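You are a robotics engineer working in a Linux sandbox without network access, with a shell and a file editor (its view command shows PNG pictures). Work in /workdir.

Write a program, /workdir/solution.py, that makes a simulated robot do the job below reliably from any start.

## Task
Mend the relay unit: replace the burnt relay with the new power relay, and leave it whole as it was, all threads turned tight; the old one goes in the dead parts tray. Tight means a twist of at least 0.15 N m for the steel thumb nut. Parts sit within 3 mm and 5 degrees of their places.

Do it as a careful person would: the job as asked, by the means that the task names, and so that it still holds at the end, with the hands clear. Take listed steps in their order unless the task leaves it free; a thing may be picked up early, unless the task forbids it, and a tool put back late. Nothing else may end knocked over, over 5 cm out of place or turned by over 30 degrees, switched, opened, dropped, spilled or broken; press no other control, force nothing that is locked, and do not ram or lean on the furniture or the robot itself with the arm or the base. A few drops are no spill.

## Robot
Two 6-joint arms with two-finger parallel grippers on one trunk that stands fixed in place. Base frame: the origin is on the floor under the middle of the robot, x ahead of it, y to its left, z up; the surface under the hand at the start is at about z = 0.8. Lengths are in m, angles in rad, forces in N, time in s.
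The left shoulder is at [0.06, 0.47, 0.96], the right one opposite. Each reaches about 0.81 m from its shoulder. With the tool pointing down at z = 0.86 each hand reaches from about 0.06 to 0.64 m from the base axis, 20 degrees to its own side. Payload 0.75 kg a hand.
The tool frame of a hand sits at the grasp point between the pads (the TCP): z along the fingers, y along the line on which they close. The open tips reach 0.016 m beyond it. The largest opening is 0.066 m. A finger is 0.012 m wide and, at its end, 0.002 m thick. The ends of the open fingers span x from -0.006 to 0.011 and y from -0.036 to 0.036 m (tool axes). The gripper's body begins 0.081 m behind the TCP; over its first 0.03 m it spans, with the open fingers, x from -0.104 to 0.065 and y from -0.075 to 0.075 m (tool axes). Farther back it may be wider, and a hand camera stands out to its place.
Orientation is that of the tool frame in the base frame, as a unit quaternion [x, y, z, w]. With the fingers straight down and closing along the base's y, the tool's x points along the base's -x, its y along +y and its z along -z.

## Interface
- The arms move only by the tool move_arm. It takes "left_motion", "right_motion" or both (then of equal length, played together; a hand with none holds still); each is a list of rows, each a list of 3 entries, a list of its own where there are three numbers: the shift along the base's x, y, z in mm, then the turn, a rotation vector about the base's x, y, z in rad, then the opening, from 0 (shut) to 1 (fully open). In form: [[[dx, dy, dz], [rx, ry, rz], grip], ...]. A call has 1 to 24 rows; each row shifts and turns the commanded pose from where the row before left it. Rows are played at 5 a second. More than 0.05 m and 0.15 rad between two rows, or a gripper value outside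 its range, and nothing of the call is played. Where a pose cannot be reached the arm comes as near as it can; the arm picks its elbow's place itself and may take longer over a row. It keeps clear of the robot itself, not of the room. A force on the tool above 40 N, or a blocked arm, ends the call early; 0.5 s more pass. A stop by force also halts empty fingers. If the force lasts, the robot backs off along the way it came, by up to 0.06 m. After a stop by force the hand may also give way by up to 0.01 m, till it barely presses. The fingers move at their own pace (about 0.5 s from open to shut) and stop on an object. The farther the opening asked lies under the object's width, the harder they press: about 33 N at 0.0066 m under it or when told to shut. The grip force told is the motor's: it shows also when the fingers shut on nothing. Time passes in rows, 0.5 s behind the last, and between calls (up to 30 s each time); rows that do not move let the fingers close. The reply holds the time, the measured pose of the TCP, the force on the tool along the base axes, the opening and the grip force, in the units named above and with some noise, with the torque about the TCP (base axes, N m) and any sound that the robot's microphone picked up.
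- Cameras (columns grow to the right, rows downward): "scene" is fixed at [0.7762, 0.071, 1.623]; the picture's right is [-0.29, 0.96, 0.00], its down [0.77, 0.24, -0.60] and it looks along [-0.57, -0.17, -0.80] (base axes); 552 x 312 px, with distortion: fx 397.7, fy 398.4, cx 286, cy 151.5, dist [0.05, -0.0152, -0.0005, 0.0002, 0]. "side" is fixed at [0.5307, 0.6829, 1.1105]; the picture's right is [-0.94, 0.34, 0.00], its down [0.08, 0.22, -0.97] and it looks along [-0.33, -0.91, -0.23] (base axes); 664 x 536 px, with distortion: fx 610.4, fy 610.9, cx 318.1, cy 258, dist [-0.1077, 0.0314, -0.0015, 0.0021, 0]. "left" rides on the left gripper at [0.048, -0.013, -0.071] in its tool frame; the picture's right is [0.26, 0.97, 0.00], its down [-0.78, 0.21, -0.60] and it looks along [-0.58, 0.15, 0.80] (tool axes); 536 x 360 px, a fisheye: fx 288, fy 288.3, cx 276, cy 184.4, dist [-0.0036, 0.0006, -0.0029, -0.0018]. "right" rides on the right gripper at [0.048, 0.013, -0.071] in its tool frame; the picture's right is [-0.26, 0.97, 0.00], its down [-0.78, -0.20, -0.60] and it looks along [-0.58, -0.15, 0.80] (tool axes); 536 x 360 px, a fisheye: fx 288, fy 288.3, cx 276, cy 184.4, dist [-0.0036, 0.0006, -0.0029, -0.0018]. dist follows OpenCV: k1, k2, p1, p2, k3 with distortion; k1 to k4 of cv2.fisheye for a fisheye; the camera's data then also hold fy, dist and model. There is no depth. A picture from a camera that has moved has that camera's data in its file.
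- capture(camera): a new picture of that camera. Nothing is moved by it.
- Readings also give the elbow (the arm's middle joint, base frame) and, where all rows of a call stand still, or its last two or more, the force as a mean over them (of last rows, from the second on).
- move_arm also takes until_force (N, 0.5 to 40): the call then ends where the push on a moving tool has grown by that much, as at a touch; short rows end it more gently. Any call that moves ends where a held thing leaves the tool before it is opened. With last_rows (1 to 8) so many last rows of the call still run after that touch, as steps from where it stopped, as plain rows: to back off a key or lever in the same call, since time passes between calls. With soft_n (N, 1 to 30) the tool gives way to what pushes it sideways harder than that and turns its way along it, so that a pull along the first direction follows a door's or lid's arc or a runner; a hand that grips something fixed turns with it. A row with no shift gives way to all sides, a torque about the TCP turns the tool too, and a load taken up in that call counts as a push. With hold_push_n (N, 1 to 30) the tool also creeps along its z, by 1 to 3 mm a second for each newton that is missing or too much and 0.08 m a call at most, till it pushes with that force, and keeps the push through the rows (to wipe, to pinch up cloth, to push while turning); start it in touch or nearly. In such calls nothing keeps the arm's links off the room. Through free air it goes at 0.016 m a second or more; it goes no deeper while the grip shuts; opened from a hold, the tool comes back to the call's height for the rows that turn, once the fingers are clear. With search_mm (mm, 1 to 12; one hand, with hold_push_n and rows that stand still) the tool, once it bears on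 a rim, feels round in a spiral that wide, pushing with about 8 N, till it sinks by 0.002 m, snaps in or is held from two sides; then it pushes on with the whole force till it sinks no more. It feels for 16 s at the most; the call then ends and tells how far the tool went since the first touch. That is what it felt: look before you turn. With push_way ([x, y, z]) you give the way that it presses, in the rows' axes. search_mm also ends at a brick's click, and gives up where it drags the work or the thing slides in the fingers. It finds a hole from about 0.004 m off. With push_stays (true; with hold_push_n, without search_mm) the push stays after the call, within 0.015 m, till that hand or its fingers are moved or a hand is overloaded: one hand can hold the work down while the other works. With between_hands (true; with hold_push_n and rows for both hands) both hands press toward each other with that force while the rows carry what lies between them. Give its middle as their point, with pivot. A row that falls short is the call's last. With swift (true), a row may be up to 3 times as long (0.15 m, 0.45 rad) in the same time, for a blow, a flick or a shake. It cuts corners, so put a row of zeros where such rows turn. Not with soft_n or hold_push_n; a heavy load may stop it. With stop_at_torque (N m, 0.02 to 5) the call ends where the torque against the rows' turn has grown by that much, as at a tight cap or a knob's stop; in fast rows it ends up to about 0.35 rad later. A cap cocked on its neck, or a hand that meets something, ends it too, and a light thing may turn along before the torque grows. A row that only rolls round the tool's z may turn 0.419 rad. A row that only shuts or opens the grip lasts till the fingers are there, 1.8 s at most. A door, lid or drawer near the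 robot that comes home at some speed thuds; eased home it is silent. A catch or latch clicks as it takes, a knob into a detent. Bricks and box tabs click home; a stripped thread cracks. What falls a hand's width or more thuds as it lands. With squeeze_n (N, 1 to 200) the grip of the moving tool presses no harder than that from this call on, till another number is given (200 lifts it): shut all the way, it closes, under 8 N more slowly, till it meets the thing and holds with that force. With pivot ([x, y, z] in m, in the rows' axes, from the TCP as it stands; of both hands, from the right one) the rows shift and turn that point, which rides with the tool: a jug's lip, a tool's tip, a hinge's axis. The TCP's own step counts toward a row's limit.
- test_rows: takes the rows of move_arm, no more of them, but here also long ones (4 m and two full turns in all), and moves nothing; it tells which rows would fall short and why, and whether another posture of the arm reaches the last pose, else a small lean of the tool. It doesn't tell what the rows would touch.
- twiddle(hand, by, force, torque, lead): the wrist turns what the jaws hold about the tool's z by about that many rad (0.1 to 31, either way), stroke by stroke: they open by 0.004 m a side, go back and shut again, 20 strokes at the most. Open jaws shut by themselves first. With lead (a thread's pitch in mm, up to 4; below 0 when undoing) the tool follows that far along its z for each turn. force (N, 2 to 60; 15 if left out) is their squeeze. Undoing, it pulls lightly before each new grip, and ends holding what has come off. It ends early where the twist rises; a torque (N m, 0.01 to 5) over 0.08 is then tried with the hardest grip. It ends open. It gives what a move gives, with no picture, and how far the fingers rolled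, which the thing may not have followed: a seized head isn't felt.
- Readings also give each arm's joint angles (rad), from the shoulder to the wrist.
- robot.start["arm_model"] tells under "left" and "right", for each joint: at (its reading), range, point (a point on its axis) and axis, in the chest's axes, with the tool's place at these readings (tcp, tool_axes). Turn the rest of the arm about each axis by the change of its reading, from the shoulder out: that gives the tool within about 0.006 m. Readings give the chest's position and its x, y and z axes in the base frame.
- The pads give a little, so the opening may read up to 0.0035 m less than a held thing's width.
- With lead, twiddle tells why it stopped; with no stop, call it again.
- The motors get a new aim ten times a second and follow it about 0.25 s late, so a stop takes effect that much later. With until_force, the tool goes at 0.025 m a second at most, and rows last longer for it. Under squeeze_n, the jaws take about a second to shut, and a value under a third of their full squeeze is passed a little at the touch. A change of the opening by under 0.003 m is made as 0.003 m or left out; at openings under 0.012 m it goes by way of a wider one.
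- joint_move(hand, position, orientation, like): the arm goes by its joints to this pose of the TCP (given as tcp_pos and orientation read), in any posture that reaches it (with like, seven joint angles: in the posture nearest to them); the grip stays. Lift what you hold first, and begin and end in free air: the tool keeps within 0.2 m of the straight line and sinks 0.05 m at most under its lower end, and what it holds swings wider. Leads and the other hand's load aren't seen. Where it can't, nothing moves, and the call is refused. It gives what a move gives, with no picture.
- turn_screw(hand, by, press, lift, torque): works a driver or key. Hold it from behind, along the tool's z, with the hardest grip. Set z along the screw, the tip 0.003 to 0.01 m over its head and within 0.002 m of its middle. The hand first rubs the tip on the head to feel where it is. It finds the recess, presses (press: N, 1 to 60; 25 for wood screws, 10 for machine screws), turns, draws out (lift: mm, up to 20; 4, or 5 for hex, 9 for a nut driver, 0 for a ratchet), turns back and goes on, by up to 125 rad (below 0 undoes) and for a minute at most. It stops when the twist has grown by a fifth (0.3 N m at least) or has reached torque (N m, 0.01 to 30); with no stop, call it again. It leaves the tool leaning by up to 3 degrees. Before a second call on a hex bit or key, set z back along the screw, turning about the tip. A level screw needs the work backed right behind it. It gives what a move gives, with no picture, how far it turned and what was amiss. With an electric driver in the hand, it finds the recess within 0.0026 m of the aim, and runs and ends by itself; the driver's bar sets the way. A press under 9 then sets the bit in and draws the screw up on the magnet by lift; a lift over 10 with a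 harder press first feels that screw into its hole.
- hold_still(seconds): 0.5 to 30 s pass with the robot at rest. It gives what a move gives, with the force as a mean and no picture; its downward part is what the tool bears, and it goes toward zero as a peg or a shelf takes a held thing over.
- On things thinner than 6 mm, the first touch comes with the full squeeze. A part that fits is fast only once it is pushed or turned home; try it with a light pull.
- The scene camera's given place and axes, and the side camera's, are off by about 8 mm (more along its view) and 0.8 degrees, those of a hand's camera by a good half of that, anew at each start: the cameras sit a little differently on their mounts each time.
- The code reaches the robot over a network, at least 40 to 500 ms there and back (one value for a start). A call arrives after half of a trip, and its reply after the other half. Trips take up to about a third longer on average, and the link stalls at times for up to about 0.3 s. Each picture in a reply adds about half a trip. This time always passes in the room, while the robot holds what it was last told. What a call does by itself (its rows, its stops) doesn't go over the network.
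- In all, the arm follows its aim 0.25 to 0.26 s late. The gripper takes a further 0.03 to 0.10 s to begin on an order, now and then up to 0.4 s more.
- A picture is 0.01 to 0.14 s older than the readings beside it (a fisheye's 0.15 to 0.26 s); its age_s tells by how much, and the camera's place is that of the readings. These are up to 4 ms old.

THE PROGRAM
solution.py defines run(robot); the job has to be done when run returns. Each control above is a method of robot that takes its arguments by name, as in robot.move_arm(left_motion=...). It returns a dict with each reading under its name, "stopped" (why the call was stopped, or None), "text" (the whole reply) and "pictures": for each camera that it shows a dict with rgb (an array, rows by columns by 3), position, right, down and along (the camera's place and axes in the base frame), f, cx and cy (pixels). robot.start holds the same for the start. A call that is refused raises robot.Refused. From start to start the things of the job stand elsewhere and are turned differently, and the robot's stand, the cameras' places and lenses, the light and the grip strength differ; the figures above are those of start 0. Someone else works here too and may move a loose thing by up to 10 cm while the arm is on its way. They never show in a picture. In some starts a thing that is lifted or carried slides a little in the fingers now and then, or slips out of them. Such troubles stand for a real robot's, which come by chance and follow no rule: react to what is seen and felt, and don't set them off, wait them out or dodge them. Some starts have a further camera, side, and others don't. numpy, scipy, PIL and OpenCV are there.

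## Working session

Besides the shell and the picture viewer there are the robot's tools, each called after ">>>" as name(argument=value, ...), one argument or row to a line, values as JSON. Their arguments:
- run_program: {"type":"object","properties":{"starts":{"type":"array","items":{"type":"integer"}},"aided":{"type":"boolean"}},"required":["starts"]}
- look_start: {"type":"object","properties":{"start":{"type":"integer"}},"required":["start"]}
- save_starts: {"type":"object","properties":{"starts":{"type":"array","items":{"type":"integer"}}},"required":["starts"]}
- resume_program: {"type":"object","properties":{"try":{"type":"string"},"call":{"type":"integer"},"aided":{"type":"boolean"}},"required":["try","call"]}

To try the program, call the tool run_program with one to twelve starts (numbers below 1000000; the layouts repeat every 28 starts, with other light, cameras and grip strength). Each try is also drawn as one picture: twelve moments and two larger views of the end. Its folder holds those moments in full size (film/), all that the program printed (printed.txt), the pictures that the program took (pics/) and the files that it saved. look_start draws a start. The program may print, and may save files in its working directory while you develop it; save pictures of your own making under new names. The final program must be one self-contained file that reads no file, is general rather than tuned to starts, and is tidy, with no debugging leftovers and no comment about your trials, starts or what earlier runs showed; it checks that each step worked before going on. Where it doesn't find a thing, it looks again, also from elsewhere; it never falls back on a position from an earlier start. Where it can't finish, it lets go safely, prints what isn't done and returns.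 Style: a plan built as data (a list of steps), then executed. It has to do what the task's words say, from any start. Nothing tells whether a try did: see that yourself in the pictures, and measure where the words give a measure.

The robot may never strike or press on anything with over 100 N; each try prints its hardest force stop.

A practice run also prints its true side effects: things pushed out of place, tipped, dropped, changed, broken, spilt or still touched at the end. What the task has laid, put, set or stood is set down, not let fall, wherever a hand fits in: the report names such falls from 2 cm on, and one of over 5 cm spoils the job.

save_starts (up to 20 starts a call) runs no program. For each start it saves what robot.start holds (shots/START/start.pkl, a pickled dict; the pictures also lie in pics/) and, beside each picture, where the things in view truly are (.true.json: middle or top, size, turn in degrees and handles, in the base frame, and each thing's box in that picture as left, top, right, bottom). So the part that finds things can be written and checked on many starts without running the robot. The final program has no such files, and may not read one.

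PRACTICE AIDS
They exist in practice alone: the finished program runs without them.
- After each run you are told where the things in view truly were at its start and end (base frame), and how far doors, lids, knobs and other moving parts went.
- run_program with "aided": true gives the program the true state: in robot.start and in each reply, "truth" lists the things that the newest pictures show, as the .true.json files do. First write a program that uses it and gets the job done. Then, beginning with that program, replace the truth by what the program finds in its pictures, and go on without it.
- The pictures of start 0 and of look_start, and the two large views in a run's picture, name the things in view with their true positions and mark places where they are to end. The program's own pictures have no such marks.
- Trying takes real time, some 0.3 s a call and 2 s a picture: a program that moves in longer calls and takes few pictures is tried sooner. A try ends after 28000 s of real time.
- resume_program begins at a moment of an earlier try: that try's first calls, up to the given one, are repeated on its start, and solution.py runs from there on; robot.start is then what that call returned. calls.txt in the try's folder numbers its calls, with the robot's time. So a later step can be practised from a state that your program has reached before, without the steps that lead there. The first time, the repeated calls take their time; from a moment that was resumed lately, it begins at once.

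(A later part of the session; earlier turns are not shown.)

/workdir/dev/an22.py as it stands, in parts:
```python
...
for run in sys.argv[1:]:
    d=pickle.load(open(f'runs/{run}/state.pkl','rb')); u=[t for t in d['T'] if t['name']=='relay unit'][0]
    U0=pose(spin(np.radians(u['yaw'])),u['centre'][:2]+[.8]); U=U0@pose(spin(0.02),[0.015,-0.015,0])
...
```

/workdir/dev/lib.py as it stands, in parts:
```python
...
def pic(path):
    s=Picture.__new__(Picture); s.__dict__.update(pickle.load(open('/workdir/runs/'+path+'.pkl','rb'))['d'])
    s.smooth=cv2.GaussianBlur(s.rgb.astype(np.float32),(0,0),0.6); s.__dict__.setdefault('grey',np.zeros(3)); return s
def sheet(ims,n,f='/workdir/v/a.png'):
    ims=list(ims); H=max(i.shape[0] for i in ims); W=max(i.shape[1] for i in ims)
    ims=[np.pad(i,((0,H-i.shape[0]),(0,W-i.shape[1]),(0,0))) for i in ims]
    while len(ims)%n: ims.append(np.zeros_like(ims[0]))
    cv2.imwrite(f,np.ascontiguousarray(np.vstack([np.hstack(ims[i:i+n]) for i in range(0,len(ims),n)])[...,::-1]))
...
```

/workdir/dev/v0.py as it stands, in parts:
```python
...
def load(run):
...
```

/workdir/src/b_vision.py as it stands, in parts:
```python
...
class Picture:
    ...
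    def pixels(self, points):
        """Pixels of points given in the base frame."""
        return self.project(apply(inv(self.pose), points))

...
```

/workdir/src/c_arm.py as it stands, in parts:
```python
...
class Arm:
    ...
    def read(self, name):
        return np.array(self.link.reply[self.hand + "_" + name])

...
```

>>> run_program(
  starts=[1,2,3,5,6,7,8,10,11,12,13,17],
  aided=true,
)

```text
start 1: the program ran to its end; ended at 98 s after 65 calls; force stops 0; side effects: none; picture: runs/029_start1/film.png
truly, at the start (base frame, m): relay unit middle [0.416, -0.08, 0.849], turned -72.0 degrees; unit cover middle [0.416, -0.08, 0.864], turned -72.0 degrees; power relay middle [0.477, -0.278, 0.822], turned 36.0 degrees; steel thumb nut middle [0.405, -0.01, 0.892], turned -72.0 degrees; steel thumb nut middle [0.449, -0.143, 0.892], turned -72.0 degrees; dead parts tray top [0.474, 0.116, 0.804], turned -84.0 degrees; dead parts tray middle [0.474, 0.116, 0.812], turned -84.0 degrees; relay holder middle [0.528, -0.267, 0.814], turned -118.0 degrees; jumper board middle [0.667, 0.017, 0.811], turned -73.0 degrees; edge connector adapter middle [0.65, -0.048, 0.804], turned -95.0 degrees; 20-pin memory chip marked 006 middle [0.654, -0.099, 0.805], turned -102.0 degrees; 20-pin memory chip marked 005 middle [0.664, -0.1, 0.805], turned -112.0 degrees; clear relay middle [0.698, -0.058, 0.812], turned -83.0 degrees; tin signal modulator middle [0.678, -0.193, 0.813], turned -98.0 degrees; 16-pin memory chip middle [0.678, -0.104, 0.805], turned -98.0 degrees; red wire middle [0.681, -0.217, 0.803]
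truly, at the end (base frame, m): relay unit middle [0.416, -0.08, 0.849], turned -72.0 degrees; unit cover middle [0.416, -0.08, 0.864], turned -72.0 degrees; power relay middle [0.477, -0.278, 0.822], turned 36.0 degrees; steel thumb nut middle [0.405, -0.01, 0.892], turned -72.0 degrees; steel thumb nut middle [0.449, -0.143, 0.892], turned -72.0 degrees; dead parts tray top [0.474, 0.116, 0.804], turned -84.0 degrees; cell contact slider middle [0.65, -0.459, 0.839], slid to 0.0 (shut 0.0, open 0.007); cell tester load key middle [0.668, -0.509, 0.828], slid to -0.0 (shut 0.0, open 0.002); aa battery middle [0.66, -0.577, 0.807], turned 0.0 degrees; aa battery middle [0.66, -0.605, 0.807], turned 0.0 degrees; relay holder middle [0.528, -0.267, 0.814], turned -118.0 degrees; aa battery middle [0.66, -0.633, 0.807], turned 0.0 degrees; cell tester middle [0.68, -0.485, 0.821], turned -90.0 degrees
truly, parts that move: cell contact slider slides from 0 (shut) to 7 (open) mm: 0 at the start, 0 to 0 on the way, 0 at the end; chip tester test key slides from 0 (shut) to 2 (open) mm: -0 at the start, -0 to -0 on the way, -0 at the end; cell tester load key slides from 0 (shut) to 2 (open) mm: -0 at the start, -0 to -0 on the way, -0 at the end

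start 2: the program ran to its end; ended at 95 s after 64 calls; force stops 0; side effects: none; picture: runs/029_start2/film.png
truly, at the start (base frame, m): relay unit middle [0.401, -0.111, 0.849], turned -87.0 degrees; unit cover middle [0.401, -0.111, 0.864], turned -87.0 degrees; power relay middle [0.412, -0.357, 0.814], turned -66.0 degrees; steel thumb nut middle [0.409, -0.041, 0.892], turned -87.0 degrees; steel thumb nut middle [0.416, -0.181, 0.892], turned -87.0 degrees; dead parts tray top [0.431, 0.167, 0.804], turned -86.0 degrees; dead parts tray middle [0.431, 0.167, 0.812], turned -86.0 degrees; jumper board middle [0.567, 0.017, 0.811], turned -73.0 degrees; relay holder middle [0.43, -0.279, 0.814], turned -76.0 degrees; edge connector adapter middle [0.55, -0.048, 0.804], turned -95.0 degrees; 20-pin memory chip marked 006 middle [0.554, -0.099, 0.805], turned -102.0 degrees; printer port bracket middle [0.627, 0.028, 0.813], turned -82.0 degrees; clear relay middle [0.598, -0.058, 0.812], turned -83.0 degrees; 20-pin memory chip marked 005 middle [0.564, -0.1, 0.805], turned -112.0 degrees; 16-pin memory chip middle [0.578, -0.104, 0.805], turned -98.0 degrees; ribbon cable middle [0.669, 0.014, 0.818], its own corners [[0.633, 0.049, 0.807], [0.64, 0.016, 0.806], [0.742, -0.038, 0.804], [0.754, -0.006, 0.805]], 73% lying open
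truly, at the end (base frame, m): relay unit middle [0.401, -0.111, 0.849], turned -87.0 degrees; unit cover middle [0.401, -0.111, 0.864], turned -87.0 degrees; power relay middle [0.412, -0.357, 0.814], turned -66.0 degrees; steel thumb nut middle [0.409, -0.041, 0.892], turned -87.0 degrees; steel thumb nut middle [0.416, -0.181, 0.892], turned -87.0 degrees; dead parts tray top [0.431, 0.167, 0.804], turned -86.0 degrees; cell contact slider middle [0.55, -0.459, 0.839], slid to 0.0 (shut 0.0, open 0.007); sprung cell contact middle [0.558, -0.459, 0.836], slid to -0.0 (shut 0.0, open 0.004); cell tester load key middle [0.568, -0.509, 0.828], slid to -0.0 (shut 0.0, open 0.002); aa battery middle [0.56, -0.577, 0.807], turned 0.0 degrees; aa battery middle [0.56, -0.605, 0.807], turned 0.0 degrees; aa battery middle [0.56, -0.633, 0.807], turned 0.0 degrees; cell tester middle [0.58, -0.485, 0.821], turned -90.0 degrees; spare memory chip middle [0.524, 0.532, 0.806], turned -90.0 degrees; chip tester test key middle [0.568, 0.412, 0.84], slid to -0.0 (shut 0.0, open 0.002); chip tester power switch middle [0.567, 0.344, 0.845], slid to 0.0 (shut 0.0, open 0.012)
truly, parts that move: cell contact slider slides from 0 (shut) to 7 (open) mm: 0 at the start, 0 to 0 on the way, 0 at the end; sprung cell contact slides from 0 (shut) to 4 (open) mm: -0 at the start, -0 to -0 on the way, -0 at the end; cell tester load key slides from 0 (shut) to 2 (open) mm: -0 at the start, -0 to -0 on the way, -0 at the end; test socket lid turns from 0 (shut) to 105 (open) degrees: -0 at the start, -0 to -0 on the way, -0 at the end; chip tester power switch slides from 0 (shut) to 12 (open) mm: 0 at the start, 0 to 0 on the way, 0 at the end; chip tester test key slides from 0 (shut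) to 2 (open) mm: -0 at the start, -0 to -0 on the way, -0 at the end

start 3: the program ran to its end; ended at 96 s after 64 calls; force stops 0; side effects: none; picture: runs/029_start3/film.png
truly, at the start (base frame, m): relay unit middle [0.342, -0.055, 0.849], turned -109.0 degrees; unit cover middle [0.342, -0.055, 0.864], turned -109.0 degrees; power relay middle [0.433, -0.269, 0.833], turned -98.0 degrees; steel thumb nut middle [0.376, 0.007, 0.892], turned -109.0 degrees; steel thumb nut middle [0.33, -0.125, 0.892], turned -109.0 degrees; dead parts tray top [0.408, 0.168, 0.804], turned -118.0 degrees; dead parts tray middle [0.408, 0.168, 0.812], turned -118.0 degrees; relay holder middle [0.431, -0.269, 0.814], turned -98.0 degrees; jumper board middle [0.567, 0.067, 0.811], turned -73.0 degrees; edge connector adapter middle [0.55, 0.002, 0.804], turned -95.0 degrees; tin signal modulator middle [0.578, -0.143, 0.813], turned -98.0 degrees; 20-pin memory chip marked 006 middle [0.554, -0.049, 0.805], turned -102.0 degrees; red wire middle [0.581, -0.167, 0.803]; 20-pin memory chip marked 005 middle [0.564, -0.05, 0.805], turned -112.0 degrees; orange wire middle [0.589, -0.166, 0.805]; blue wire middle [0.59, -0.181, 0.804]
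truly, at the end (base frame, m): relay unit middle [0.342, -0.055, 0.849], turned -109.0 degrees; unit cover middle [0.342, -0.055, 0.864], turned -109.0 degrees; power relay middle [0.433, -0.269, 0.833], turned -98.0 degrees; steel thumb nut middle [0.376, 0.007, 0.892], turned -109.0 degrees; steel thumb nut middle [0.33, -0.125, 0.892], turned -109.0 degrees; dead parts tray top [0.408, 0.168, 0.804], turned -118.0 degrees; cell contact slider middle [0.55, -0.409, 0.839], slid to 0.0 (shut 0.0, open 0.007); aa battery middle [0.56, -0.555, 0.807], turned 0.0 degrees; aa battery middle [0.56, -0.527, 0.807], turned 0.0 degrees; aa battery middle [0.56, -0.583, 0.807], turned 0.0 degrees; chip tester test key middle [0.568, 0.462, 0.84], slid to -0.0 (shut 0.0, open 0.002); chip tester power switch middle [0.567, 0.394, 0.845], slid to 0.0 (shut 0.0, open 0.012); cell tester middle [0.58, -0.435, 0.821], turned -90.0 degrees; spare memory chip middle [0.524, 0.582, 0.806], turned -90.0 degrees; relay holder middle [0.431, -0.269, 0.814], turned -98.0 degrees; test socket lid middle [0.613, 0.456, 0.853], turned to -0.0 degrees (shut 0.0, open 105.0)
truly, parts that move: cell contact slider slides from 0 (shut) to 7 (open) mm: 0 at the start, 0 to 0 on the way, 0 at the end; chip tester test key slides from 0 (shut) to 2 (open) mm: -0 at the start, -0 to -0 on the way, -0 at the end; chip tester power switch slides from 0 (shut) to 12 (open) mm: 0 at the start, 0 to 0 on the way, 0 at the end; test socket lid turns from 0 (shut) to 105 (open) degrees: -0 at the start, -0 to -0 on the way, -0 at the end; cell tester load key slides from 0 (shut) to 2 (open) mm: -0 at the start, -0 to -0 on the way, -0 at the end

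start 5: the program ran to its end; ended at 110 s after 66 calls; force stops 0; side effects: none; picture: runs/029_start5/film.png
truly, at the start (base frame, m): relay unit middle [0.288, -0.027, 0.849], turned -91.0 degrees; unit cover middle [0.288, -0.027, 0.864], turned -91.0 degrees; power relay middle [0.415, -0.142, 0.818], turned 48.0 degrees; steel thumb nut middle [0.301, 0.043, 0.892], turned -91.0 degrees; steel thumb nut middle [0.299, -0.097, 0.892], turned -91.0 degrees; dead parts tray top [0.375, 0.235, 0.804], turned -46.0 degrees; dead parts tray middle [0.375, 0.235, 0.812], turned -46.0 degrees; relay holder middle [0.4, -0.194, 0.814], turned -96.0 degrees; edge connector adapter middle [0.55, 0.102, 0.804], turned -95.0 degrees; jumper board middle [0.567, 0.167, 0.811], turned -73.0 degrees; 20-pin memory chip marked 006 middle [0.554, 0.051, 0.805], turned -102.0 degrees; 20-pin memory chip marked 005 middle [0.564, 0.05, 0.805], turned -112.0 degrees; clear relay middle [0.598, 0.092, 0.812], turned -83.0 degrees; 16-pin memory chip middle [0.578, 0.046, 0.805], turned -98.0 degrees; printer port bracket middle [0.627, 0.178, 0.813], turned -82.0 degrees; slot cover middle [0.597, 0.022, 0.805], turned -59.0 degrees
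truly, at the end (base frame, m): relay unit middle [0.288, -0.027, 0.849], turned -91.0 degrees; unit cover middle [0.288, -0.027, 0.864], turned -91.0 degrees; power relay middle [0.415, -0.142, 0.818], turned 48.0 degrees; steel thumb nut middle [0.301, 0.043, 0.892], turned -91.0 degrees; steel thumb nut middle [0.299, -0.097, 0.892], turned -91.0 degrees; dead parts tray top [0.375, 0.235, 0.804], turned -46.0 degrees; aa battery middle [0.56, -0.483, 0.807], turned 0.0 degrees; chip tester power switch middle [0.567, 0.494, 0.845], slid to 0.0 (shut 0.0, open 0.012); dead parts tray middle [0.375, 0.235, 0.812], turned -46.0 degrees; solder reel middle [0.545, -0.685, 0.812], turned -82.0 degrees; aa battery middle [0.56, -0.427, 0.807], turned 0.0 degrees; chip tester test key middle [0.568, 0.562, 0.84], slid to -0.0 (shut 0.0, open 0.002); cell tester load key middle [0.568, -0.359, 0.828], slid to -0.0 (shut 0.0, open 0.002); brass tip cleaner middle [0.547, -0.755, 0.81], turned -90.0 degrees; chip tester middle [0.595, 0.52, 0.828], turned -90.0 degrees; test socket lid middle [0.613, 0.556, 0.853], turned to -0.0 degrees (shut 0.0, open 105.0)
truly, parts that move: chip tester test key slides from 0 (shut) to 2 (open) mm: -0 at the start, -0 to -0 on the way, -0 at the end; chip tester power switch slides from 0 (shut) to 12 (open) mm: 0 at the start, 0 to 0 on the way, 0 at the end; test socket lid turns from 0 (shut) to 105 (open) degrees: -0 at the start, -0 to -0 on the way, -0 at the end; cell contact slider slides from 0 (shut) to 7 (open) mm: 0 at the start, 0 to 0 on the way, 0 at the end; cell tester load key slides from 0 (shut) to 2 (open) mm: -0 at the start, -0 to -0 on the way, -0 at the end

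start 6: the program ran to its end; ended at 111 s after 65 calls; force stops 0; side effects: none; picture: runs/029_start6/film.png
truly, at the start (base frame, m): relay unit middle [0.456, -0.169, 0.849], turned -75.0 degrees; unit cover middle [0.456, -0.169, 0.864], turned -75.0 degrees; power relay middle [0.555, -0.331, 0.822], turned -124.0 degrees; steel thumb nut middle [0.45, -0.098, 0.892], turned -75.0 degrees; steel thumb nut middle [0.485, -0.234, 0.892], turned -75.0 degrees; dead parts tray top [0.521, 0.106, 0.804], turned -120.0 degrees; dead parts tray middle [0.521, 0.106, 0.812], turned -120.0 degrees; relay holder middle [0.542, -0.363, 0.814], turned -92.0 degrees
truly, at the end (base frame, m): relay unit middle [0.456, -0.169, 0.849], turned -75.0 degrees; unit cover middle [0.456, -0.169, 0.864], turned -75.0 degrees; power relay middle [0.555, -0.331, 0.822], turned -124.0 degrees; steel thumb nut middle [0.45, -0.098, 0.892], turned -75.0 degrees; steel thumb nut middle [0.485, -0.234, 0.892], turned -75.0 degrees; dead parts tray top [0.521, 0.106, 0.804], turned -120.0 degrees; relay holder middle [0.542, -0.363, 0.814], turned -92.0 degrees; cell contact slider middle [0.65, -0.509, 0.839], slid to 0.0 (shut 0.0, open 0.007); sprung cell contact middle [0.658, -0.509, 0.836], slid to -0.0 (shut 0.0, open 0.004); cell tester load key middle [0.668, -0.559, 0.828], slid to -0.0 (shut 0.0, open 0.002); aa battery middle [0.66, -0.627, 0.807], turned 0.0 degrees; spare memory chip middle [0.624, 0.482, 0.806], turned -90.0 degrees; cell tester middle [0.68, -0.535, 0.821], turned -90.0 degrees; aa battery middle [0.66, -0.655, 0.807], turned 0.0 degrees; aa battery middle [0.66, -0.683, 0.807], turned 0.0 degrees; chip tester test key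 middle [0.668, 0.362, 0.84], slid to -0.0 (shut 0.0, open 0.002)
truly, parts that move: cell contact slider slides from 0 (shut) to 7 (open) mm: 0 at the start, 0 to 0 on the way, 0 at the end; sprung cell contact slides from 0 (shut) to 4 (open) mm: -0 at the start, -0 to -0 on the way, -0 at the end; cell tester load key slides from 0 (shut) to 2 (open) mm: -0 at the start, -0 to -0 on the way, -0 at the end; chip tester test key slides from 0 (shut) to 2 (open) mm: -0 at the start, -0 to -0 on the way, -0 at the end

start 7: the program ran to its end; ended at 112 s after 65 calls; force stops 0; side effects: none; picture: runs/029_start7/film.png
truly, at the start (base frame, m): relay unit middle [0.349, -0.061, 0.849], turned -48.0 degrees; unit cover middle [0.349, -0.061, 0.864], turned -48.0 degrees; power relay middle [0.38, -0.2, 0.822], turned -100.0 degrees; steel thumb nut middle [0.311, -0.001, 0.892], turned -48.0 degrees; steel thumb nut middle [0.405, -0.106, 0.892], turned -48.0 degrees; dead parts tray top [0.414, 0.18, 0.804], turned -94.0 degrees; dead parts tray middle [0.414, 0.18, 0.812], turned -94.0 degrees; relay holder middle [0.411, -0.247, 0.814], turned -108.0 degrees; cell contact slider middle [0.55, -0.409, 0.839], slid to 0.0 (shut 0.0, open 0.007); jumper board middle [0.567, 0.067, 0.811], turned -73.0 degrees; edge connector adapter middle [0.55, 0.002, 0.804], turned -95.0 degrees; tin signal modulator middle [0.578, -0.143, 0.813], turned -98.0 degrees; red wire middle [0.581, -0.167, 0.803]; blue wire middle [0.59, -0.181, 0.804]; orange wire middle [0.589, -0.166, 0.805]; black wire middle [0.602, -0.184, 0.808]
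truly, at the end (base frame, m): relay unit middle [0.349, -0.061, 0.849], turned -48.0 degrees; unit cover middle [0.349, -0.061, 0.864], turned -48.0 degrees; power relay middle [0.38, -0.2, 0.822], turned -100.0 degrees; steel thumb nut middle [0.311, -0.001, 0.892], turned -48.0 degrees; steel thumb nut middle [0.405, -0.106, 0.892], turned -48.0 degrees; dead parts tray top [0.414, 0.18, 0.804], turned -94.0 degrees; cell contact slider middle [0.55, -0.409, 0.839], slid to 0.0 (shut 0.0, open 0.007); aa battery middle [0.56, -0.555, 0.807], turned 0.0 degrees; aa battery middle [0.56, -0.527, 0.807], turned 0.0 degrees; aa battery middle [0.56, -0.583, 0.807], turned 0.0 degrees; chip tester test key middle [0.568, 0.462, 0.84], slid to -0.0 (shut 0.0, open 0.002); chip tester power switch middle [0.567, 0.394, 0.845], slid to 0.0 (shut 0.0, open 0.012); cell tester middle [0.58, -0.435, 0.821], turned -90.0 degrees; spare memory chip middle [0.524, 0.582, 0.806], turned -90.0 degrees; test socket lid middle [0.613, 0.456, 0.853], turned to -0.0 degrees (shut 0.0, open 105.0); spare memory chip middle [0.55, 0.582, 0.806], turned -98.0 degrees
truly, parts that move: cell contact slider slides from 0 (shut) to 7 (open) mm: 0 at the start, 0 to 0 on the way, 0 at the end; chip tester test key slides from 0 (shut) to 2 (open) mm: -0 at the start, -0 to -0 on the way, -0 at the end; chip tester power switch slides from 0 (shut) to 12 (open) mm: 0 at the start, 0 to 0 on the way, 0 at the end; test socket lid turns from 0 (shut) to 105 (open) degrees: -0 at the start, -0 to -0 on the way, -0 at the end; cell tester load key slides from 0 (shut) to 2 (open) mm: -0 at the start, -0 to -0 on the way, -0 at the end

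start 8: the program ran to its end; ended at 95 s after 65 calls; force stops 0; side effects: none; picture: runs/029_start8/film.png
truly, at the start (base frame, m): relay unit middle [0.412, -0.09, 0.849], turned -106.0 degrees; unit cover middle [0.412, -0.09, 0.864], turned -106.0 degrees; power relay middle [0.386, -0.263, 0.822], turned 139.0 degrees; steel thumb nut middle [0.442, -0.026, 0.892], turned -106.0 degrees; steel thumb nut middle [0.404, -0.161, 0.892], turned -106.0 degrees; dead parts tray top [0.353, 0.137, 0.804], turned -86.0 degrees; dead parts tray middle [0.353, 0.137, 0.812], turned -86.0 degrees; jumper board middle [0.567, 0.067, 0.811], turned -73.0 degrees; edge connector adapter middle [0.55, 0.001, 0.804], turned -95.0 degrees; relay holder middle [0.415, -0.279, 0.814], turned -117.0 degrees; 20-pin memory chip marked 006 middle [0.554, -0.05, 0.805], turned -102.0 degrees; clear relay middle [0.598, -0.008, 0.812], turned -83.0 degrees; printer port bracket middle [0.627, 0.078, 0.813], turned -82.0 degrees; slot cover middle [0.597, -0.078, 0.805], turned -59.0 degrees; nylon plug middle [0.618, -0.055, 0.808], turned -66.0 degrees; ribbon cable middle [0.669, 0.064, 0.818], its own corners [[0.633, 0.099, 0.807], [0.64, 0.066, 0.806], [0.742, 0.012, 0.804], [0.754, 0.044, 0.805]], 73% lying open
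truly, at the end (base frame, m): relay unit middle [0.412, -0.09, 0.849], turned -106.0 degrees; unit cover middle [0.412, -0.09, 0.864], turned -106.0 degrees; power relay middle [0.386, -0.263, 0.822], turned 139.0 degrees; steel thumb nut middle [0.442, -0.026, 0.892], turned -106.0 degrees; steel thumb nut middle [0.404, -0.161, 0.892], turned -106.0 degrees; dead parts tray top [0.353, 0.137, 0.804], turned -86.0 degrees; cell contact slider middle [0.55, -0.409, 0.839], slid to 0.0 (shut 0.0, open 0.007); aa battery middle [0.56, -0.555, 0.807], turned 0.0 degrees; aa battery middle [0.56, -0.527, 0.807], turned 0.0 degrees; cell tester load key middle [0.568, -0.459, 0.828], slid to -0.0 (shut 0.0, open 0.002); aa battery middle [0.56, -0.583, 0.807], turned 0.0 degrees; chip tester test key middle [0.568, 0.462, 0.84], slid to -0.0 (shut 0.0, open 0.002); cell tester middle [0.58, -0.435, 0.821], turned -90.0 degrees; chip tester power switch middle [0.567, 0.394, 0.845], slid to 0.0 (shut 0.0, open 0.012); spare memory chip middle [0.524, 0.582, 0.806], turned -90.0 degrees; relay holder middle [0.415, -0.279, 0.814], turned -117.0 degrees
truly, parts that move: cell contact slider slides from 0 (shut) to 7 (open) mm: 0 at the start, 0 to 0 on the way, 0 at the end; cell tester load key slides from 0 (shut) to 2 (open) mm: -0 at the start, -0 to -0 on the way, -0 at the end; chip tester power switch slides from 0 (shut) to 12 (open) mm: 0 at the start, 0 to 0 on the way, 0 at the end; sprung cell contact slides from 0 (shut) to 4 (open) mm: -0 at the start, -0 to -0 on the way, -0 at the end; test socket lid turns from 0 (shut) to 105 (open) degrees: -0 at the start, -0 to -0 on the way, -0 at the end; chip tester test key slides from 0 (shut) to 2 (open) mm: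 -0 at the start, -0 to -0 on the way, -0 at the end

start 10: the program ran to its end; ended at 107 s after 64 calls; force stops 0; side effects: none; picture: runs/029_start10/film.png
truly, at the start (base frame, m): relay unit middle [0.435, -0.028, 0.849], turned -70.0 degrees; unit cover middle [0.435, -0.028, 0.864], turned -70.0 degrees; power relay middle [0.396, -0.226, 0.814], turned 178.0 degrees; steel thumb nut middle [0.422, 0.042, 0.892], turned -70.0 degrees; steel thumb nut middle [0.471, -0.09, 0.892], turned -70.0 degrees; dead parts tray top [0.416, 0.193, 0.804], turned -94.0 degrees; dead parts tray middle [0.416, 0.193, 0.812], turned -94.0 degrees; relay holder middle [0.468, -0.243, 0.814], turned -76.0 degrees; jumper board middle [0.617, 0.067, 0.811], turned -73.0 degrees; edge connector adapter middle [0.6, 0.001, 0.804], turned -95.0 degrees; 20-pin memory chip marked 006 middle [0.604, -0.05, 0.805], turned -102.0 degrees; 20-pin memory chip marked 005 middle [0.614, -0.051, 0.805], turned -112.0 degrees; tin signal modulator middle [0.628, -0.143, 0.813], turned -98.0 degrees; 16-pin memory chip middle [0.628, -0.054, 0.805], turned -98.0 degrees; red wire middle [0.631, -0.167, 0.803]; orange wire middle [0.639, -0.166, 0.805]
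truly, at the end (base frame, m): relay unit middle [0.435, -0.028, 0.849], turned -70.0 degrees; unit cover middle [0.435, -0.028, 0.864], turned -70.0 degrees; power relay middle [0.396, -0.226, 0.814], turned 178.0 degrees; steel thumb nut middle [0.422, 0.042, 0.892], turned -70.0 degrees; steel thumb nut middle [0.471, -0.09, 0.892], turned -70.0 degrees; dead parts tray top [0.416, 0.193, 0.804], turned -94.0 degrees; aa battery middle [0.61, -0.555, 0.807], turned 0.0 degrees; aa battery middle [0.61, -0.527, 0.807], turned 0.0 degrees; aa battery middle [0.61, -0.583, 0.807], turned 0.0 degrees; dead parts tray middle [0.416, 0.193, 0.812], turned -94.0 degrees; chip tester test key middle [0.618, 0.462, 0.84], slid to -0.0 (shut 0.0, open 0.002); chip tester power switch middle [0.617, 0.394, 0.845], slid to 0.0 (shut 0.0, open 0.012); spare memory chip middle [0.574, 0.582, 0.806], turned -90.0 degrees; relay holder middle [0.468, -0.243, 0.814], turned -76.0 degrees; spare memory chip middle [0.6, 0.582, 0.806], turned -98.0 degrees; test socket lid middle [0.663, 0.456, 0.853], turned to -0.0 degrees (shut 0.0, open 105.0)
truly, parts that move: cell contact slider slides from 0 (shut) to 7 (open) mm: 0 at the start, 0 to 0 on the way, 0 at the end; chip tester test key slides from 0 (shut) to 2 (open) mm: -0 at the start, -0 to -0 on the way, -0 at the end; chip tester power switch slides from 0 (shut) to 12 (open) mm: 0 at the start, 0 to 0 on the way, 0 at the end; test socket lid turns from 0 (shut) to 105 (open) degrees: -0 at the start, -0 to -0 on the way, -0 at the end; cell tester load key slides from 0 (shut) to 2 (open) mm: -0 at the start, -0 to -0 on the way, -0 at the end

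start 11: the program ran to its end; ended at 109 s after 67 calls; force stops 0; side effects: none; picture: runs/029_start11/film.png
truly, at the start (base frame, m): relay unit middle [0.395, -0.003, 0.849], turned -89.0 degrees; unit cover middle [0.395, -0.003, 0.864], turned -89.0 degrees; power relay middle [0.459, -0.193, 0.819], turned 75.0 degrees; steel thumb nut middle [0.405, 0.068, 0.892], turned -89.0 degrees; steel thumb nut middle [0.408, -0.072, 0.892], turned -89.0 degrees; dead parts tray top [0.428, 0.239, 0.804], turned 39.0 degrees; dead parts tray middle [0.428, 0.239, 0.812], turned 39.0 degrees; relay holder middle [0.508, -0.156, 0.814], turned -90.0 degrees; jumper board middle [0.617, 0.167, 0.811], turned -73.0 degrees; edge connector adapter middle [0.6, 0.102, 0.804], turned -95.0 degrees; 20-pin memory chip marked 006 middle [0.604, 0.051, 0.805], turned -102.0 degrees; tin signal modulator middle [0.628, -0.043, 0.813], turned -98.0 degrees; 20-pin memory chip marked 005 middle [0.614, 0.05, 0.805], turned -112.0 degrees; red wire middle [0.631, -0.067, 0.803]; clear relay middle [0.648, 0.092, 0.812], turned -83.0 degrees; orange wire middle [0.639, -0.066, 0.805]
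truly, at the end (base frame, m): relay unit middle [0.395, -0.003, 0.849], turned -89.0 degrees; unit cover middle [0.395, -0.003, 0.864], turned -89.0 degrees; power relay middle [0.459, -0.193, 0.819], turned 75.0 degrees; steel thumb nut middle [0.405, 0.068, 0.892], turned -89.0 degrees; steel thumb nut middle [0.408, -0.072, 0.892], turned -89.0 degrees; dead parts tray top [0.428, 0.239, 0.804], turned 39.0 degrees; dead parts tray middle [0.428, 0.239, 0.812], turned 39.0 degrees; aa battery middle [0.61, -0.483, 0.807], turned 0.0 degrees; solder reel middle [0.595, -0.685, 0.812], turned -82.0 degrees; chip tester power switch middle [0.617, 0.494, 0.845], slid to 0.0 (shut 0.0, open 0.012); chip tester test key middle [0.618, 0.562, 0.84], slid to -0.0 (shut 0.0, open 0.002); brass tip cleaner middle [0.597, -0.755, 0.81], turned -90.0 degrees; cell contact slider middle [0.6, -0.309, 0.839], slid to 0.0 (shut 0.0, open 0.007); chip tester middle [0.645, 0.52, 0.828], turned -90.0 degrees; test socket lid middle [0.663, 0.556, 0.853], turned to -0.0 degrees (shut 0.0, open 105.0); cell tester middle [0.63, -0.335, 0.821], turned -90.0 degrees
truly, parts that move: chip tester test key slides from 0 (shut) to 2 (open) mm: -0 at the start, -0 to -0 on the way, -0 at the end; chip tester power switch slides from 0 (shut) to 12 (open) mm: 0 at the start, 0 to 0 on the way, 0 at the end; test socket lid turns from 0 (shut) to 105 (open) degrees: -0 at the start, -0 to -0 on the way, -0 at the end; cell tester load key slides from 0 (shut) to 2 (open) mm: -0 at the start, -0 to -0 on the way, -0 at the end; cell contact slider slides from 0 (shut) to 7 (open) mm: 0 at the start, 0 to 0 on the way, 0 at the end

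start 12: the program ran to its end; ended at 97 s after 65 calls; force stops 0; side effects: none; picture: runs/029_start12/film.png
truly, at the start (base frame, m): relay unit middle [0.369, -0.062, 0.849], turned -105.0 degrees; unit cover middle [0.369, -0.062, 0.864], turned -105.0 degrees; power relay middle [0.44, -0.277, 0.817], turned 72.0 degrees; steel thumb nut middle [0.399, 0.002, 0.892], turned -105.0 degrees; steel thumb nut middle [0.363, -0.133, 0.892], turned -105.0 degrees; dead parts tray top [0.482, 0.159, 0.804], turned -99.0 degrees; dead parts tray middle [0.482, 0.159, 0.812], turned -99.0 degrees; jumper board middle [0.617, 0.017, 0.811], turned -73.0 degrees; edge connector adapter middle [0.6, -0.049, 0.804], turned -95.0 degrees; relay holder middle [0.495, -0.295, 0.814], turned -98.0 degrees; chip tester power switch middle [0.617, 0.344, 0.845], slid to 0.0 (shut 0.0, open 0.012); 20-pin memory chip marked 006 middle [0.604, -0.1, 0.805], turned -102.0 degrees; printer port bracket middle [0.677, 0.028, 0.813], turned -82.0 degrees; clear relay middle [0.648, -0.058, 0.812], turned -83.0 degrees; 20-pin memory chip marked 005 middle [0.614, -0.101, 0.805], turned -112.0 degrees; 16-pin memory chip middle [0.628, -0.104, 0.805], turned -98.0 degrees
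truly, at the end (base frame, m): relay unit middle [0.369, -0.062, 0.849], turned -105.0 degrees; unit cover middle [0.369, -0.062, 0.864], turned -105.0 degrees; power relay middle [0.44, -0.277, 0.817], turned 72.0 degrees; steel thumb nut middle [0.399, 0.002, 0.892], turned -105.0 degrees; steel thumb nut middle [0.363, -0.133, 0.892], turned -105.0 degrees; dead parts tray top [0.482, 0.159, 0.804], turned -99.0 degrees; cell contact slider middle [0.6, -0.459, 0.839], slid to 0.0 (shut 0.0, open 0.007); cell tester load key middle [0.618, -0.509, 0.828], slid to -0.0 (shut 0.0, open 0.002); aa battery middle [0.61, -0.577, 0.807], turned 0.0 degrees; aa battery middle [0.61, -0.605, 0.807], turned 0.0 degrees; spare memory chip middle [0.574, 0.532, 0.806], turned -90.0 degrees; aa battery middle [0.61, -0.633, 0.807], turned 0.0 degrees; chip tester test key middle [0.618, 0.412, 0.84], slid to -0.0 (shut 0.0, open 0.002); cell tester middle [0.63, -0.485, 0.821], turned -90.0 degrees; relay holder middle [0.495, -0.295, 0.814], turned -98.0 degrees; chip tester power switch middle [0.617, 0.344, 0.845], slid to 0.0 (shut 0.0, open 0.012)
truly, parts that move: chip tester power switch slides from 0 (shut) to 12 (open) mm: 0 at the start, 0 to 0 on the way, 0 at the end; cell contact slider slides from 0 (shut) to 7 (open) mm: 0 at the start, 0 to 0 on the way, 0 at the end; cell tester load key slides from 0 (shut) to 2 (open) mm: -0 at the start, -0 to -0 on the way, -0 at the end; test socket lid turns from 0 (shut) to 105 (open) degrees: -0 at the start, -0 to -0 on the way, -0 at the end; sprung cell contact slides from 0 (shut) to 4 (open) mm: -0 at the start, -0 to -0 on the way, -0 at the end; chip tester test key slides from 0 (shut) to 2 (open) mm: -0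 at the start, -0 to -0 on the way, -0 at the end

start 13: the program ran to its end; ended at 114 s after 64 calls; force stops 0; side effects: none; picture: runs/029_start13/film.png
truly, at the start (base frame, m): relay unit middle [0.368, -0.097, 0.849], turned -79.0 degrees; unit cover middle [0.368, -0.097, 0.864], turned -79.0 degrees; power relay middle [0.423, -0.264, 0.822], turned -18.0 degrees; steel thumb nut middle [0.366, -0.026, 0.892], turned -79.0 degrees; steel thumb nut middle [0.393, -0.163, 0.892], turned -79.0 degrees; dead parts tray top [0.434, 0.14, 0.804], turned -79.0 degrees; dead parts tray middle [0.434, 0.14, 0.812], turned -79.0 degrees; jumper board middle [0.567, 0.017, 0.811], turned -73.0 degrees; edge connector adapter middle [0.55, -0.049, 0.804], turned -95.0 degrees; relay holder middle [0.391, -0.29, 0.814], turned -122.0 degrees; 20-pin memory chip marked 006 middle [0.554, -0.1, 0.805], turned -102.0 degrees; 20-pin memory chip marked 005 middle [0.564, -0.101, 0.805], turned -112.0 degrees; clear relay middle [0.598, -0.058, 0.812], turned -83.0 degrees; 16-pin memory chip middle [0.578, -0.104, 0.805], turned -98.0 degrees; printer port bracket middle [0.627, 0.028, 0.813], turned -82.0 degrees; slot cover middle [0.597, -0.128, 0.805], turned -59.0 degrees
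truly, at the end (base frame, m): relay unit middle [0.368, -0.097, 0.849], turned -79.0 degrees; unit cover middle [0.368, -0.097, 0.864], turned -79.0 degrees; power relay middle [0.423, -0.264, 0.822], turned -18.0 degrees; steel thumb nut middle [0.366, -0.026, 0.892], turned -79.0 degrees; steel thumb nut middle [0.393, -0.163, 0.892], turned -79.0 degrees; dead parts tray top [0.434, 0.14, 0.804], turned -79.0 degrees; cell tester load key middle [0.568, -0.509, 0.828], slid to -0.0 (shut 0.0, open 0.002); aa battery middle [0.56, -0.577, 0.807], turned 0.0 degrees; aa battery middle [0.56, -0.605, 0.807], turned 0.0 degrees; cell tester middle [0.58, -0.485, 0.821], turned -90.0 degrees; aa battery middle [0.56, -0.633, 0.807], turned 0.0 degrees; spare memory chip middle [0.524, 0.532, 0.806], turned -90.0 degrees; relay holder middle [0.391, -0.29, 0.814], turned -122.0 degrees; chip tester test key middle [0.568, 0.412, 0.84], slid to -0.0 (shut 0.0, open 0.002); chip tester power switch middle [0.567, 0.344, 0.845], slid to 0.0 (shut 0.0, open 0.012); spare memory chip middle [0.55, 0.532, 0.806], turned -98.0 degrees
truly, parts that move: cell contact slider slides from 0 (shut) to 7 (open) mm: 0 at the start, 0 to 0 on the way, 0 at the end; chip tester test key slides from 0 (shut) to 2 (open) mm: -0 at the start, -0 to -0 on the way, -0 at the end; test socket lid turns from 0 (shut) to 105 (open) degrees: -0 at the start, -0 to -0 on the way, -0 at the end; chip tester power switch slides from 0 (shut) to 12 (open) mm: 0 at the start, 0 to 0 on the way, 0 at the end; sprung cell contact slides from 0 (shut) to 4 (open) mm: -0 at the start, -0 to -0 on the way, -0 at the end; cell tester load key slides from 0 (shut) to 2 (open) mm: -0 at the start, -0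 to -0 on the way, -0 at the end

start 17: the program ran to its end; ended at 105 s after 67 calls; force stops 0; side effects: none; picture: runs/029_start17/film.png
truly, at the start (base frame, m): relay unit middle [0.428, -0.031, 0.849], turned -57.0 degrees; unit cover middle [0.428, -0.031, 0.864], turned -57.0 degrees; power relay middle [0.491, -0.249, 0.82], turned -45.0 degrees; steel thumb nut middle [0.4, 0.034, 0.892], turned -57.0 degrees; steel thumb nut middle [0.476, -0.083, 0.892], turned -57.0 degrees; dead parts tray top [0.411, 0.266, 0.804], turned -79.0 degrees; dead parts tray middle [0.411, 0.266, 0.812], turned -79.0 degrees; relay holder middle [0.496, -0.202, 0.814], turned -87.0 degrees; jumper board middle [0.617, 0.117, 0.811], turned -73.0 degrees; edge connector adapter middle [0.6, 0.051, 0.804], turned -95.0 degrees; 20-pin memory chip marked 006 middle [0.604, 0.0, 0.805], turned -102.0 degrees; 20-pin memory chip marked 005 middle [0.614, -0.001, 0.805], turned -112.0 degrees; tin signal modulator middle [0.628, -0.093, 0.813], turned -98.0 degrees; clear relay middle [0.648, 0.042, 0.812], turned -83.0 degrees
truly, at the end (base frame, m): relay unit middle [0.428, -0.031, 0.849], turned -57.0 degrees; unit cover middle [0.428, -0.031, 0.864], turned -57.0 degrees; power relay middle [0.491, -0.249, 0.82], turned -45.0 degrees; steel thumb nut middle [0.4, 0.034, 0.892], turned -57.0 degrees; steel thumb nut middle [0.476, -0.083, 0.892], turned -57.0 degrees; dead parts tray top [0.411, 0.266, 0.804], turned -79.0 degrees; dead parts tray middle [0.411, 0.266, 0.812], turned -79.0 degrees; aa battery middle [0.61, -0.533, 0.807], turned 0.0 degrees; aa battery middle [0.61, -0.505, 0.807], turned 0.0 degrees; aa battery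 middle [0.61, -0.477, 0.807], turned 0.0 degrees; chip tester power switch middle [0.617, 0.444, 0.845], slid to 0.0 (shut 0.0, open 0.012); cell tester load key middle [0.618, -0.409, 0.828], slid to -0.0 (shut 0.0, open 0.002); cell contact slider middle [0.6, -0.359, 0.839], slid to 0.0 (shut 0.0, open 0.007); chip tester test key middle [0.618, 0.512, 0.84], slid to -0.0 (shut 0.0, open 0.002); sprung cell contact middle [0.608, -0.359, 0.836], slid to -0.0 (shut 0.0, open 0.004); solder reel middle [0.595, -0.735, 0.812], turned -82.0 degrees
truly, parts that move: cell tester load key slides from 0 (shut) to 2 (open) mm: -0 at the start, -0 to -0 on the way, -0 at the end; cell contact slider slides from 0 (shut) to 7 (open) mm: 0 at the start, 0 to 0 on the way, 0 at the end; sprung cell contact slides from 0 (shut) to 4 (open) mm: -0 at the start, -0 to -0 on the way, -0 at the end; chip tester power switch slides from 0 (shut) to 12 (open) mm: 0 at the start, 0 to 0 on the way, 0 at the end; test socket lid turns from 0 (shut) to 105 (open) degrees: -0 at the start, -0 to -0 on the way, -0 at the end; chip tester test key slides from 0 (shut) to 2 (open) mm: -0 at the start, -0 to -0 on the way, -0 at the end
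```

```bash
cd /workdir; for d in runs/029*; do echo $d $(grep -E "^(cal|view|U2)" $d/log.txt | sed -E 's/\] \[[^]]*\] \[/] [/; s/ +/ /g'); done
```

```text
runs/029_start1 cal [ 0.15 0.05 0.06 -2.52 0.06 0.89] [0.8 0.6 2.15 0.54 0.77 0.41] view [-15.93 -9.14 8.05 -52.75 154.8 400.25] cal [ 0.09 0.11 0.05 -0.29 -0.46 -2.66] [0.6 0.89 1.33 1.82 0.4 1.34] U2 [-2.89 7.35 0. 0. 0. 13.45]
runs/029_start10 view [ 10.9 -7.4 -3.49 -62.1 -5.9 301.81] cal [-0.01 -0.1 -0.03 0.53 -1.54 -0.23] [0.27 1.31 1.97 0.6 1.22 0.27] view [-12.32 -8.83 4.93 -24.82 93.84 353.09] cal [ 0.06 0.25 -0.01 -4.05 -0.66 3.02] [0.62 0.6 0.94 1.22 1.04 0.55] U2 [7.71 9.52 0. 0. 0. 2.09]
runs/029_start11 cal [ 0.03 0.18 -0.2 -0.25 1.04 2.26] [0.55 0.79 0.95 0.98 0.4 0.69] cal [ 0.05 0.05 -0.05 -1.39 -0.04 -1.72] [0.67 3.78 0.57 1.27 0.48] U2 [7.01 2.24 0. 0. 0. 6.05]
runs/029_start12 cal [ 0.03 0.01 -0.11 1.45 -0.31 -3.84] [0.73 3.11 0.31 0.86 0.76 0.45] view [ -5.5 -2.91 -2.34 21.44 57.43 116.02] cal [-0. 0.24 -0.07 -1.41 2.12 -2.44] [0.49 0.67 3.67 1.2 1.6 1.58] U2 [ 0.19 1.65 0. 0. 0. -0.01]
runs/029_start13 cal [ 0.09 0.17 0.09 -3.62 0.88 3.21] [0.31 1.68 0.96 2.07 0.72 0.3 ] view [-20.5 -10.86 15.41 -67.35 174.6 576.72] cal [ 0.19 0.01 0.06 -1.98 -1.6 -2.68] [0.45 0.79 1.06 0.96 0.7 0.91] U2 [ 7.97 14.14 0. 0. 0. 25.95]
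runs/029_start17 cal [ 0.01 -0.08 -0.13 0.01 -1.57 0.46] [0.24 0.92 0.8 0.44 0.43 0.42] cal [ 0.12 0.15 -0.25 -4.34 0.49 2.05] [0.9 1.47 2.74 0.96 2.67 0.69] U2 [ 2.96 9.8 0. 0. 0. 15.14]
runs/029_start2 cal [ 0.1 0.03 0.07 -0.93 -0.33 3.05] [0.37 0.4 0.29 0.42 0.58 0.92] view [-18.97 -10.15 7.77 -88.05 210.69 565.75] cal [ 0.08 -0.14 -0.04 0.41 -1.37 -0.03] [1.72 0.77 1.12 1.97 0.97 1.2 ] U2 [ 1.9 0.44 0. 0. 0. 12.84]
runs/029_start3 cal [ 0.02 0.02 -0.01 -1.8 -0.21 1.09] [1.1 0.73 0.53 1.24 0.73 0.81] view [-18.09 -9.8 8.13 1.59 71.15 470.63] cal [-0.05 -0.29 0.07 3.83 -1.04 -0.31] [0.66 0.81 3.63 0.85 0.66 1.17] U2 [-11.08 -3.82 0. 0. 0. -2.88]
runs/029_start5 cal [-0.09 -0.11 -0.07 2.16 2.34 3.64] [2.43 0.62 0.78 0.74 0.48 0.41] cal [ 0.16 0.3 0.03 -5.96 -2.15 -0.34] [2.58 0.6 0.69 0.83 2.04 1.33] U2 [33.65 6.34 0. 0. 0. 13.43]
runs/029_start6 cal [ 0.04 0.09 0.09 -1.57 0.94 1.88] [0.24 0.64 0.58 0.53 0.7 0.51] view [ -18.78 -12.41 2.6 -160.23 314.09 430.57] cal [ 0.25 0.13 -0.07 -4.54 0.17 -1.15] [1.24 0.64 2.51 1.75 0.68 1.09] U2 [13.7 16.97 0. 0. 0. 30.78]
runs/029_start7 cal [ 0.07 -0.09 -0.06 -0.81 0.31 -0.49] [0.38 0.58 0.9 0.96 0.39 0.46] view [-15.66 -9.39 4.28 0.82 76.07 416.22] cal [-0.16 -0.18 0.04 4.07 1.66 -3.1 ] [0.32 0.75 3.78 0.4 1.81 0.6 ] U2 [-15.46 -7.82 0. 0. 0. -19.31]
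runs/029_start8 cal [ 0.01 0.09 0.02 -1.71 3.58 0.31] [0.71 1.7 0.52 2.73 0.68 0.89] view [-17.47 -10.37 9.05 -62.85 156.73 457.18] cal [ 0.16 -0.06 -0.18 -1.01 1.43 -5.38] [2. 0.52 2.46 3.53 1.15 0.5 ] U2 [ 6.13 9.35 0. 0. 0. 21.8 ]
```

```bash
cd /workdir; cat > dev/an24.py <<'E'
exec(open('/workdir/dev/lib.py').read())
for run,h in (('029_start13','left'),('029_start11','left'),('029_start10','right')):
    for i in range(4): print(run,i,pic(f'{run}/{h}cal{i}').joints)
E
python3 dev/an24.py; sed -n 38,50p runs/029_start13/calls.txt | cut -c1-220
```

```text
029_start13 0 [ 1.08  0.83  0.57  0.    1.63 -0.  ]
029_start13 1 [ 1.16  0.91  0.51 -0.03  1.48  1.28]
029_start13 2 [ 1.03  0.97  0.29  0.03  1.64 -0.64]
029_start13 3 [1.09 0.85 0.54 0.09 1.84 0.32]
029_start11 0 [ 0.96  0.59  0.96 -0.    1.61  0.  ]
029_start11 1 [ 1.05  0.9   0.48 -0.02  1.79  1.28]
029_start11 2 [ 0.87  1.03  0.2   0.02  1.97 -1.28]
029_start11 3 [0.98 0.87 0.49 0.09 2.11 0.35]
029_start10 0 [ 0.89  0.7   0.78 -0.    1.68 -0.  ]
029_start10 1 [ 0.8   0.95  0.38  0.03  1.79 -1.28]
029_start10 2 [ 0.96  0.97  0.32 -0.03  1.83  0.96]
029_start10 3 [ 0.87  0.89  0.39 -0.08  2.13 -0.35]
38 68.4 s capture
39 68.8 s capture
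40 72.0 s move_arm
41 76.3 s move_arm
42 77.6 s hold_still
43 77.9 s capture
44 81.4 s move_arm
45 82.7 s hold_still
46 83.0 s capture
47 87.2 s move_arm
48 88.5 s hold_still
49 88.8 s capture
50 91.8 s move_arm
```

```bash
cd /workdir; cat > dev/an25.py <<'E'
exec(open('/workdir/dev/lib.py').read())
ims=[]
for run in sorted(glob.glob('runs/02[89]_*')):
    run=run[5:]; d=pickle.load(open(f'runs/{run}/state.pkl','rb')); r=[t for t in d['T'] if t['name']=='power relay'][0]; print(run,r['centre'][2],r['yaw'],r['tilt'],end=' | ')
    for k in (1,2):
        s=pic(f'{run}/relay{k}'); c=s.pixels(np.array(r['centre'])).astype(int); x,y=np.clip(c,90,s.size-90)
        im=cv2.resize(s.rgb[y-90:y+90,x-90:x+90],None,fx=1.3,fy=1.3,interpolation=cv2.INTER_CUBIC); cv2.putText(im,run[9:],(3,15),0,0.55,(255,255,0),1); ims.append(im)
sheet(ims,8)
E
python3 dev/an25.py
```

```text
028_start0 0.817 99.0 90 | 028_start21 0.815 18.0 99 | 028_start22 0.822 98.0 90 | 028_start4 0.822 107.0 90 | 029_start1 0.822 36.0 90 | 029_start10 0.814 178.0 90 | 029_start11 0.819 75.0 62 | 029_start12 0.817 72.0 70 | 029_start13 0.822 -18.0 90 | 029_start17 0.82 -45.0 103 | 029_start2 0.814 -66.0 90 | 029_start3 0.833 -98.0 0 | 029_start5 0.818 48.0 79 | 029_start6 0.822 -124.0 90 | 029_start7 0.822 -100.0 117 | 029_start8 0.822 139.0 90 | 
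```

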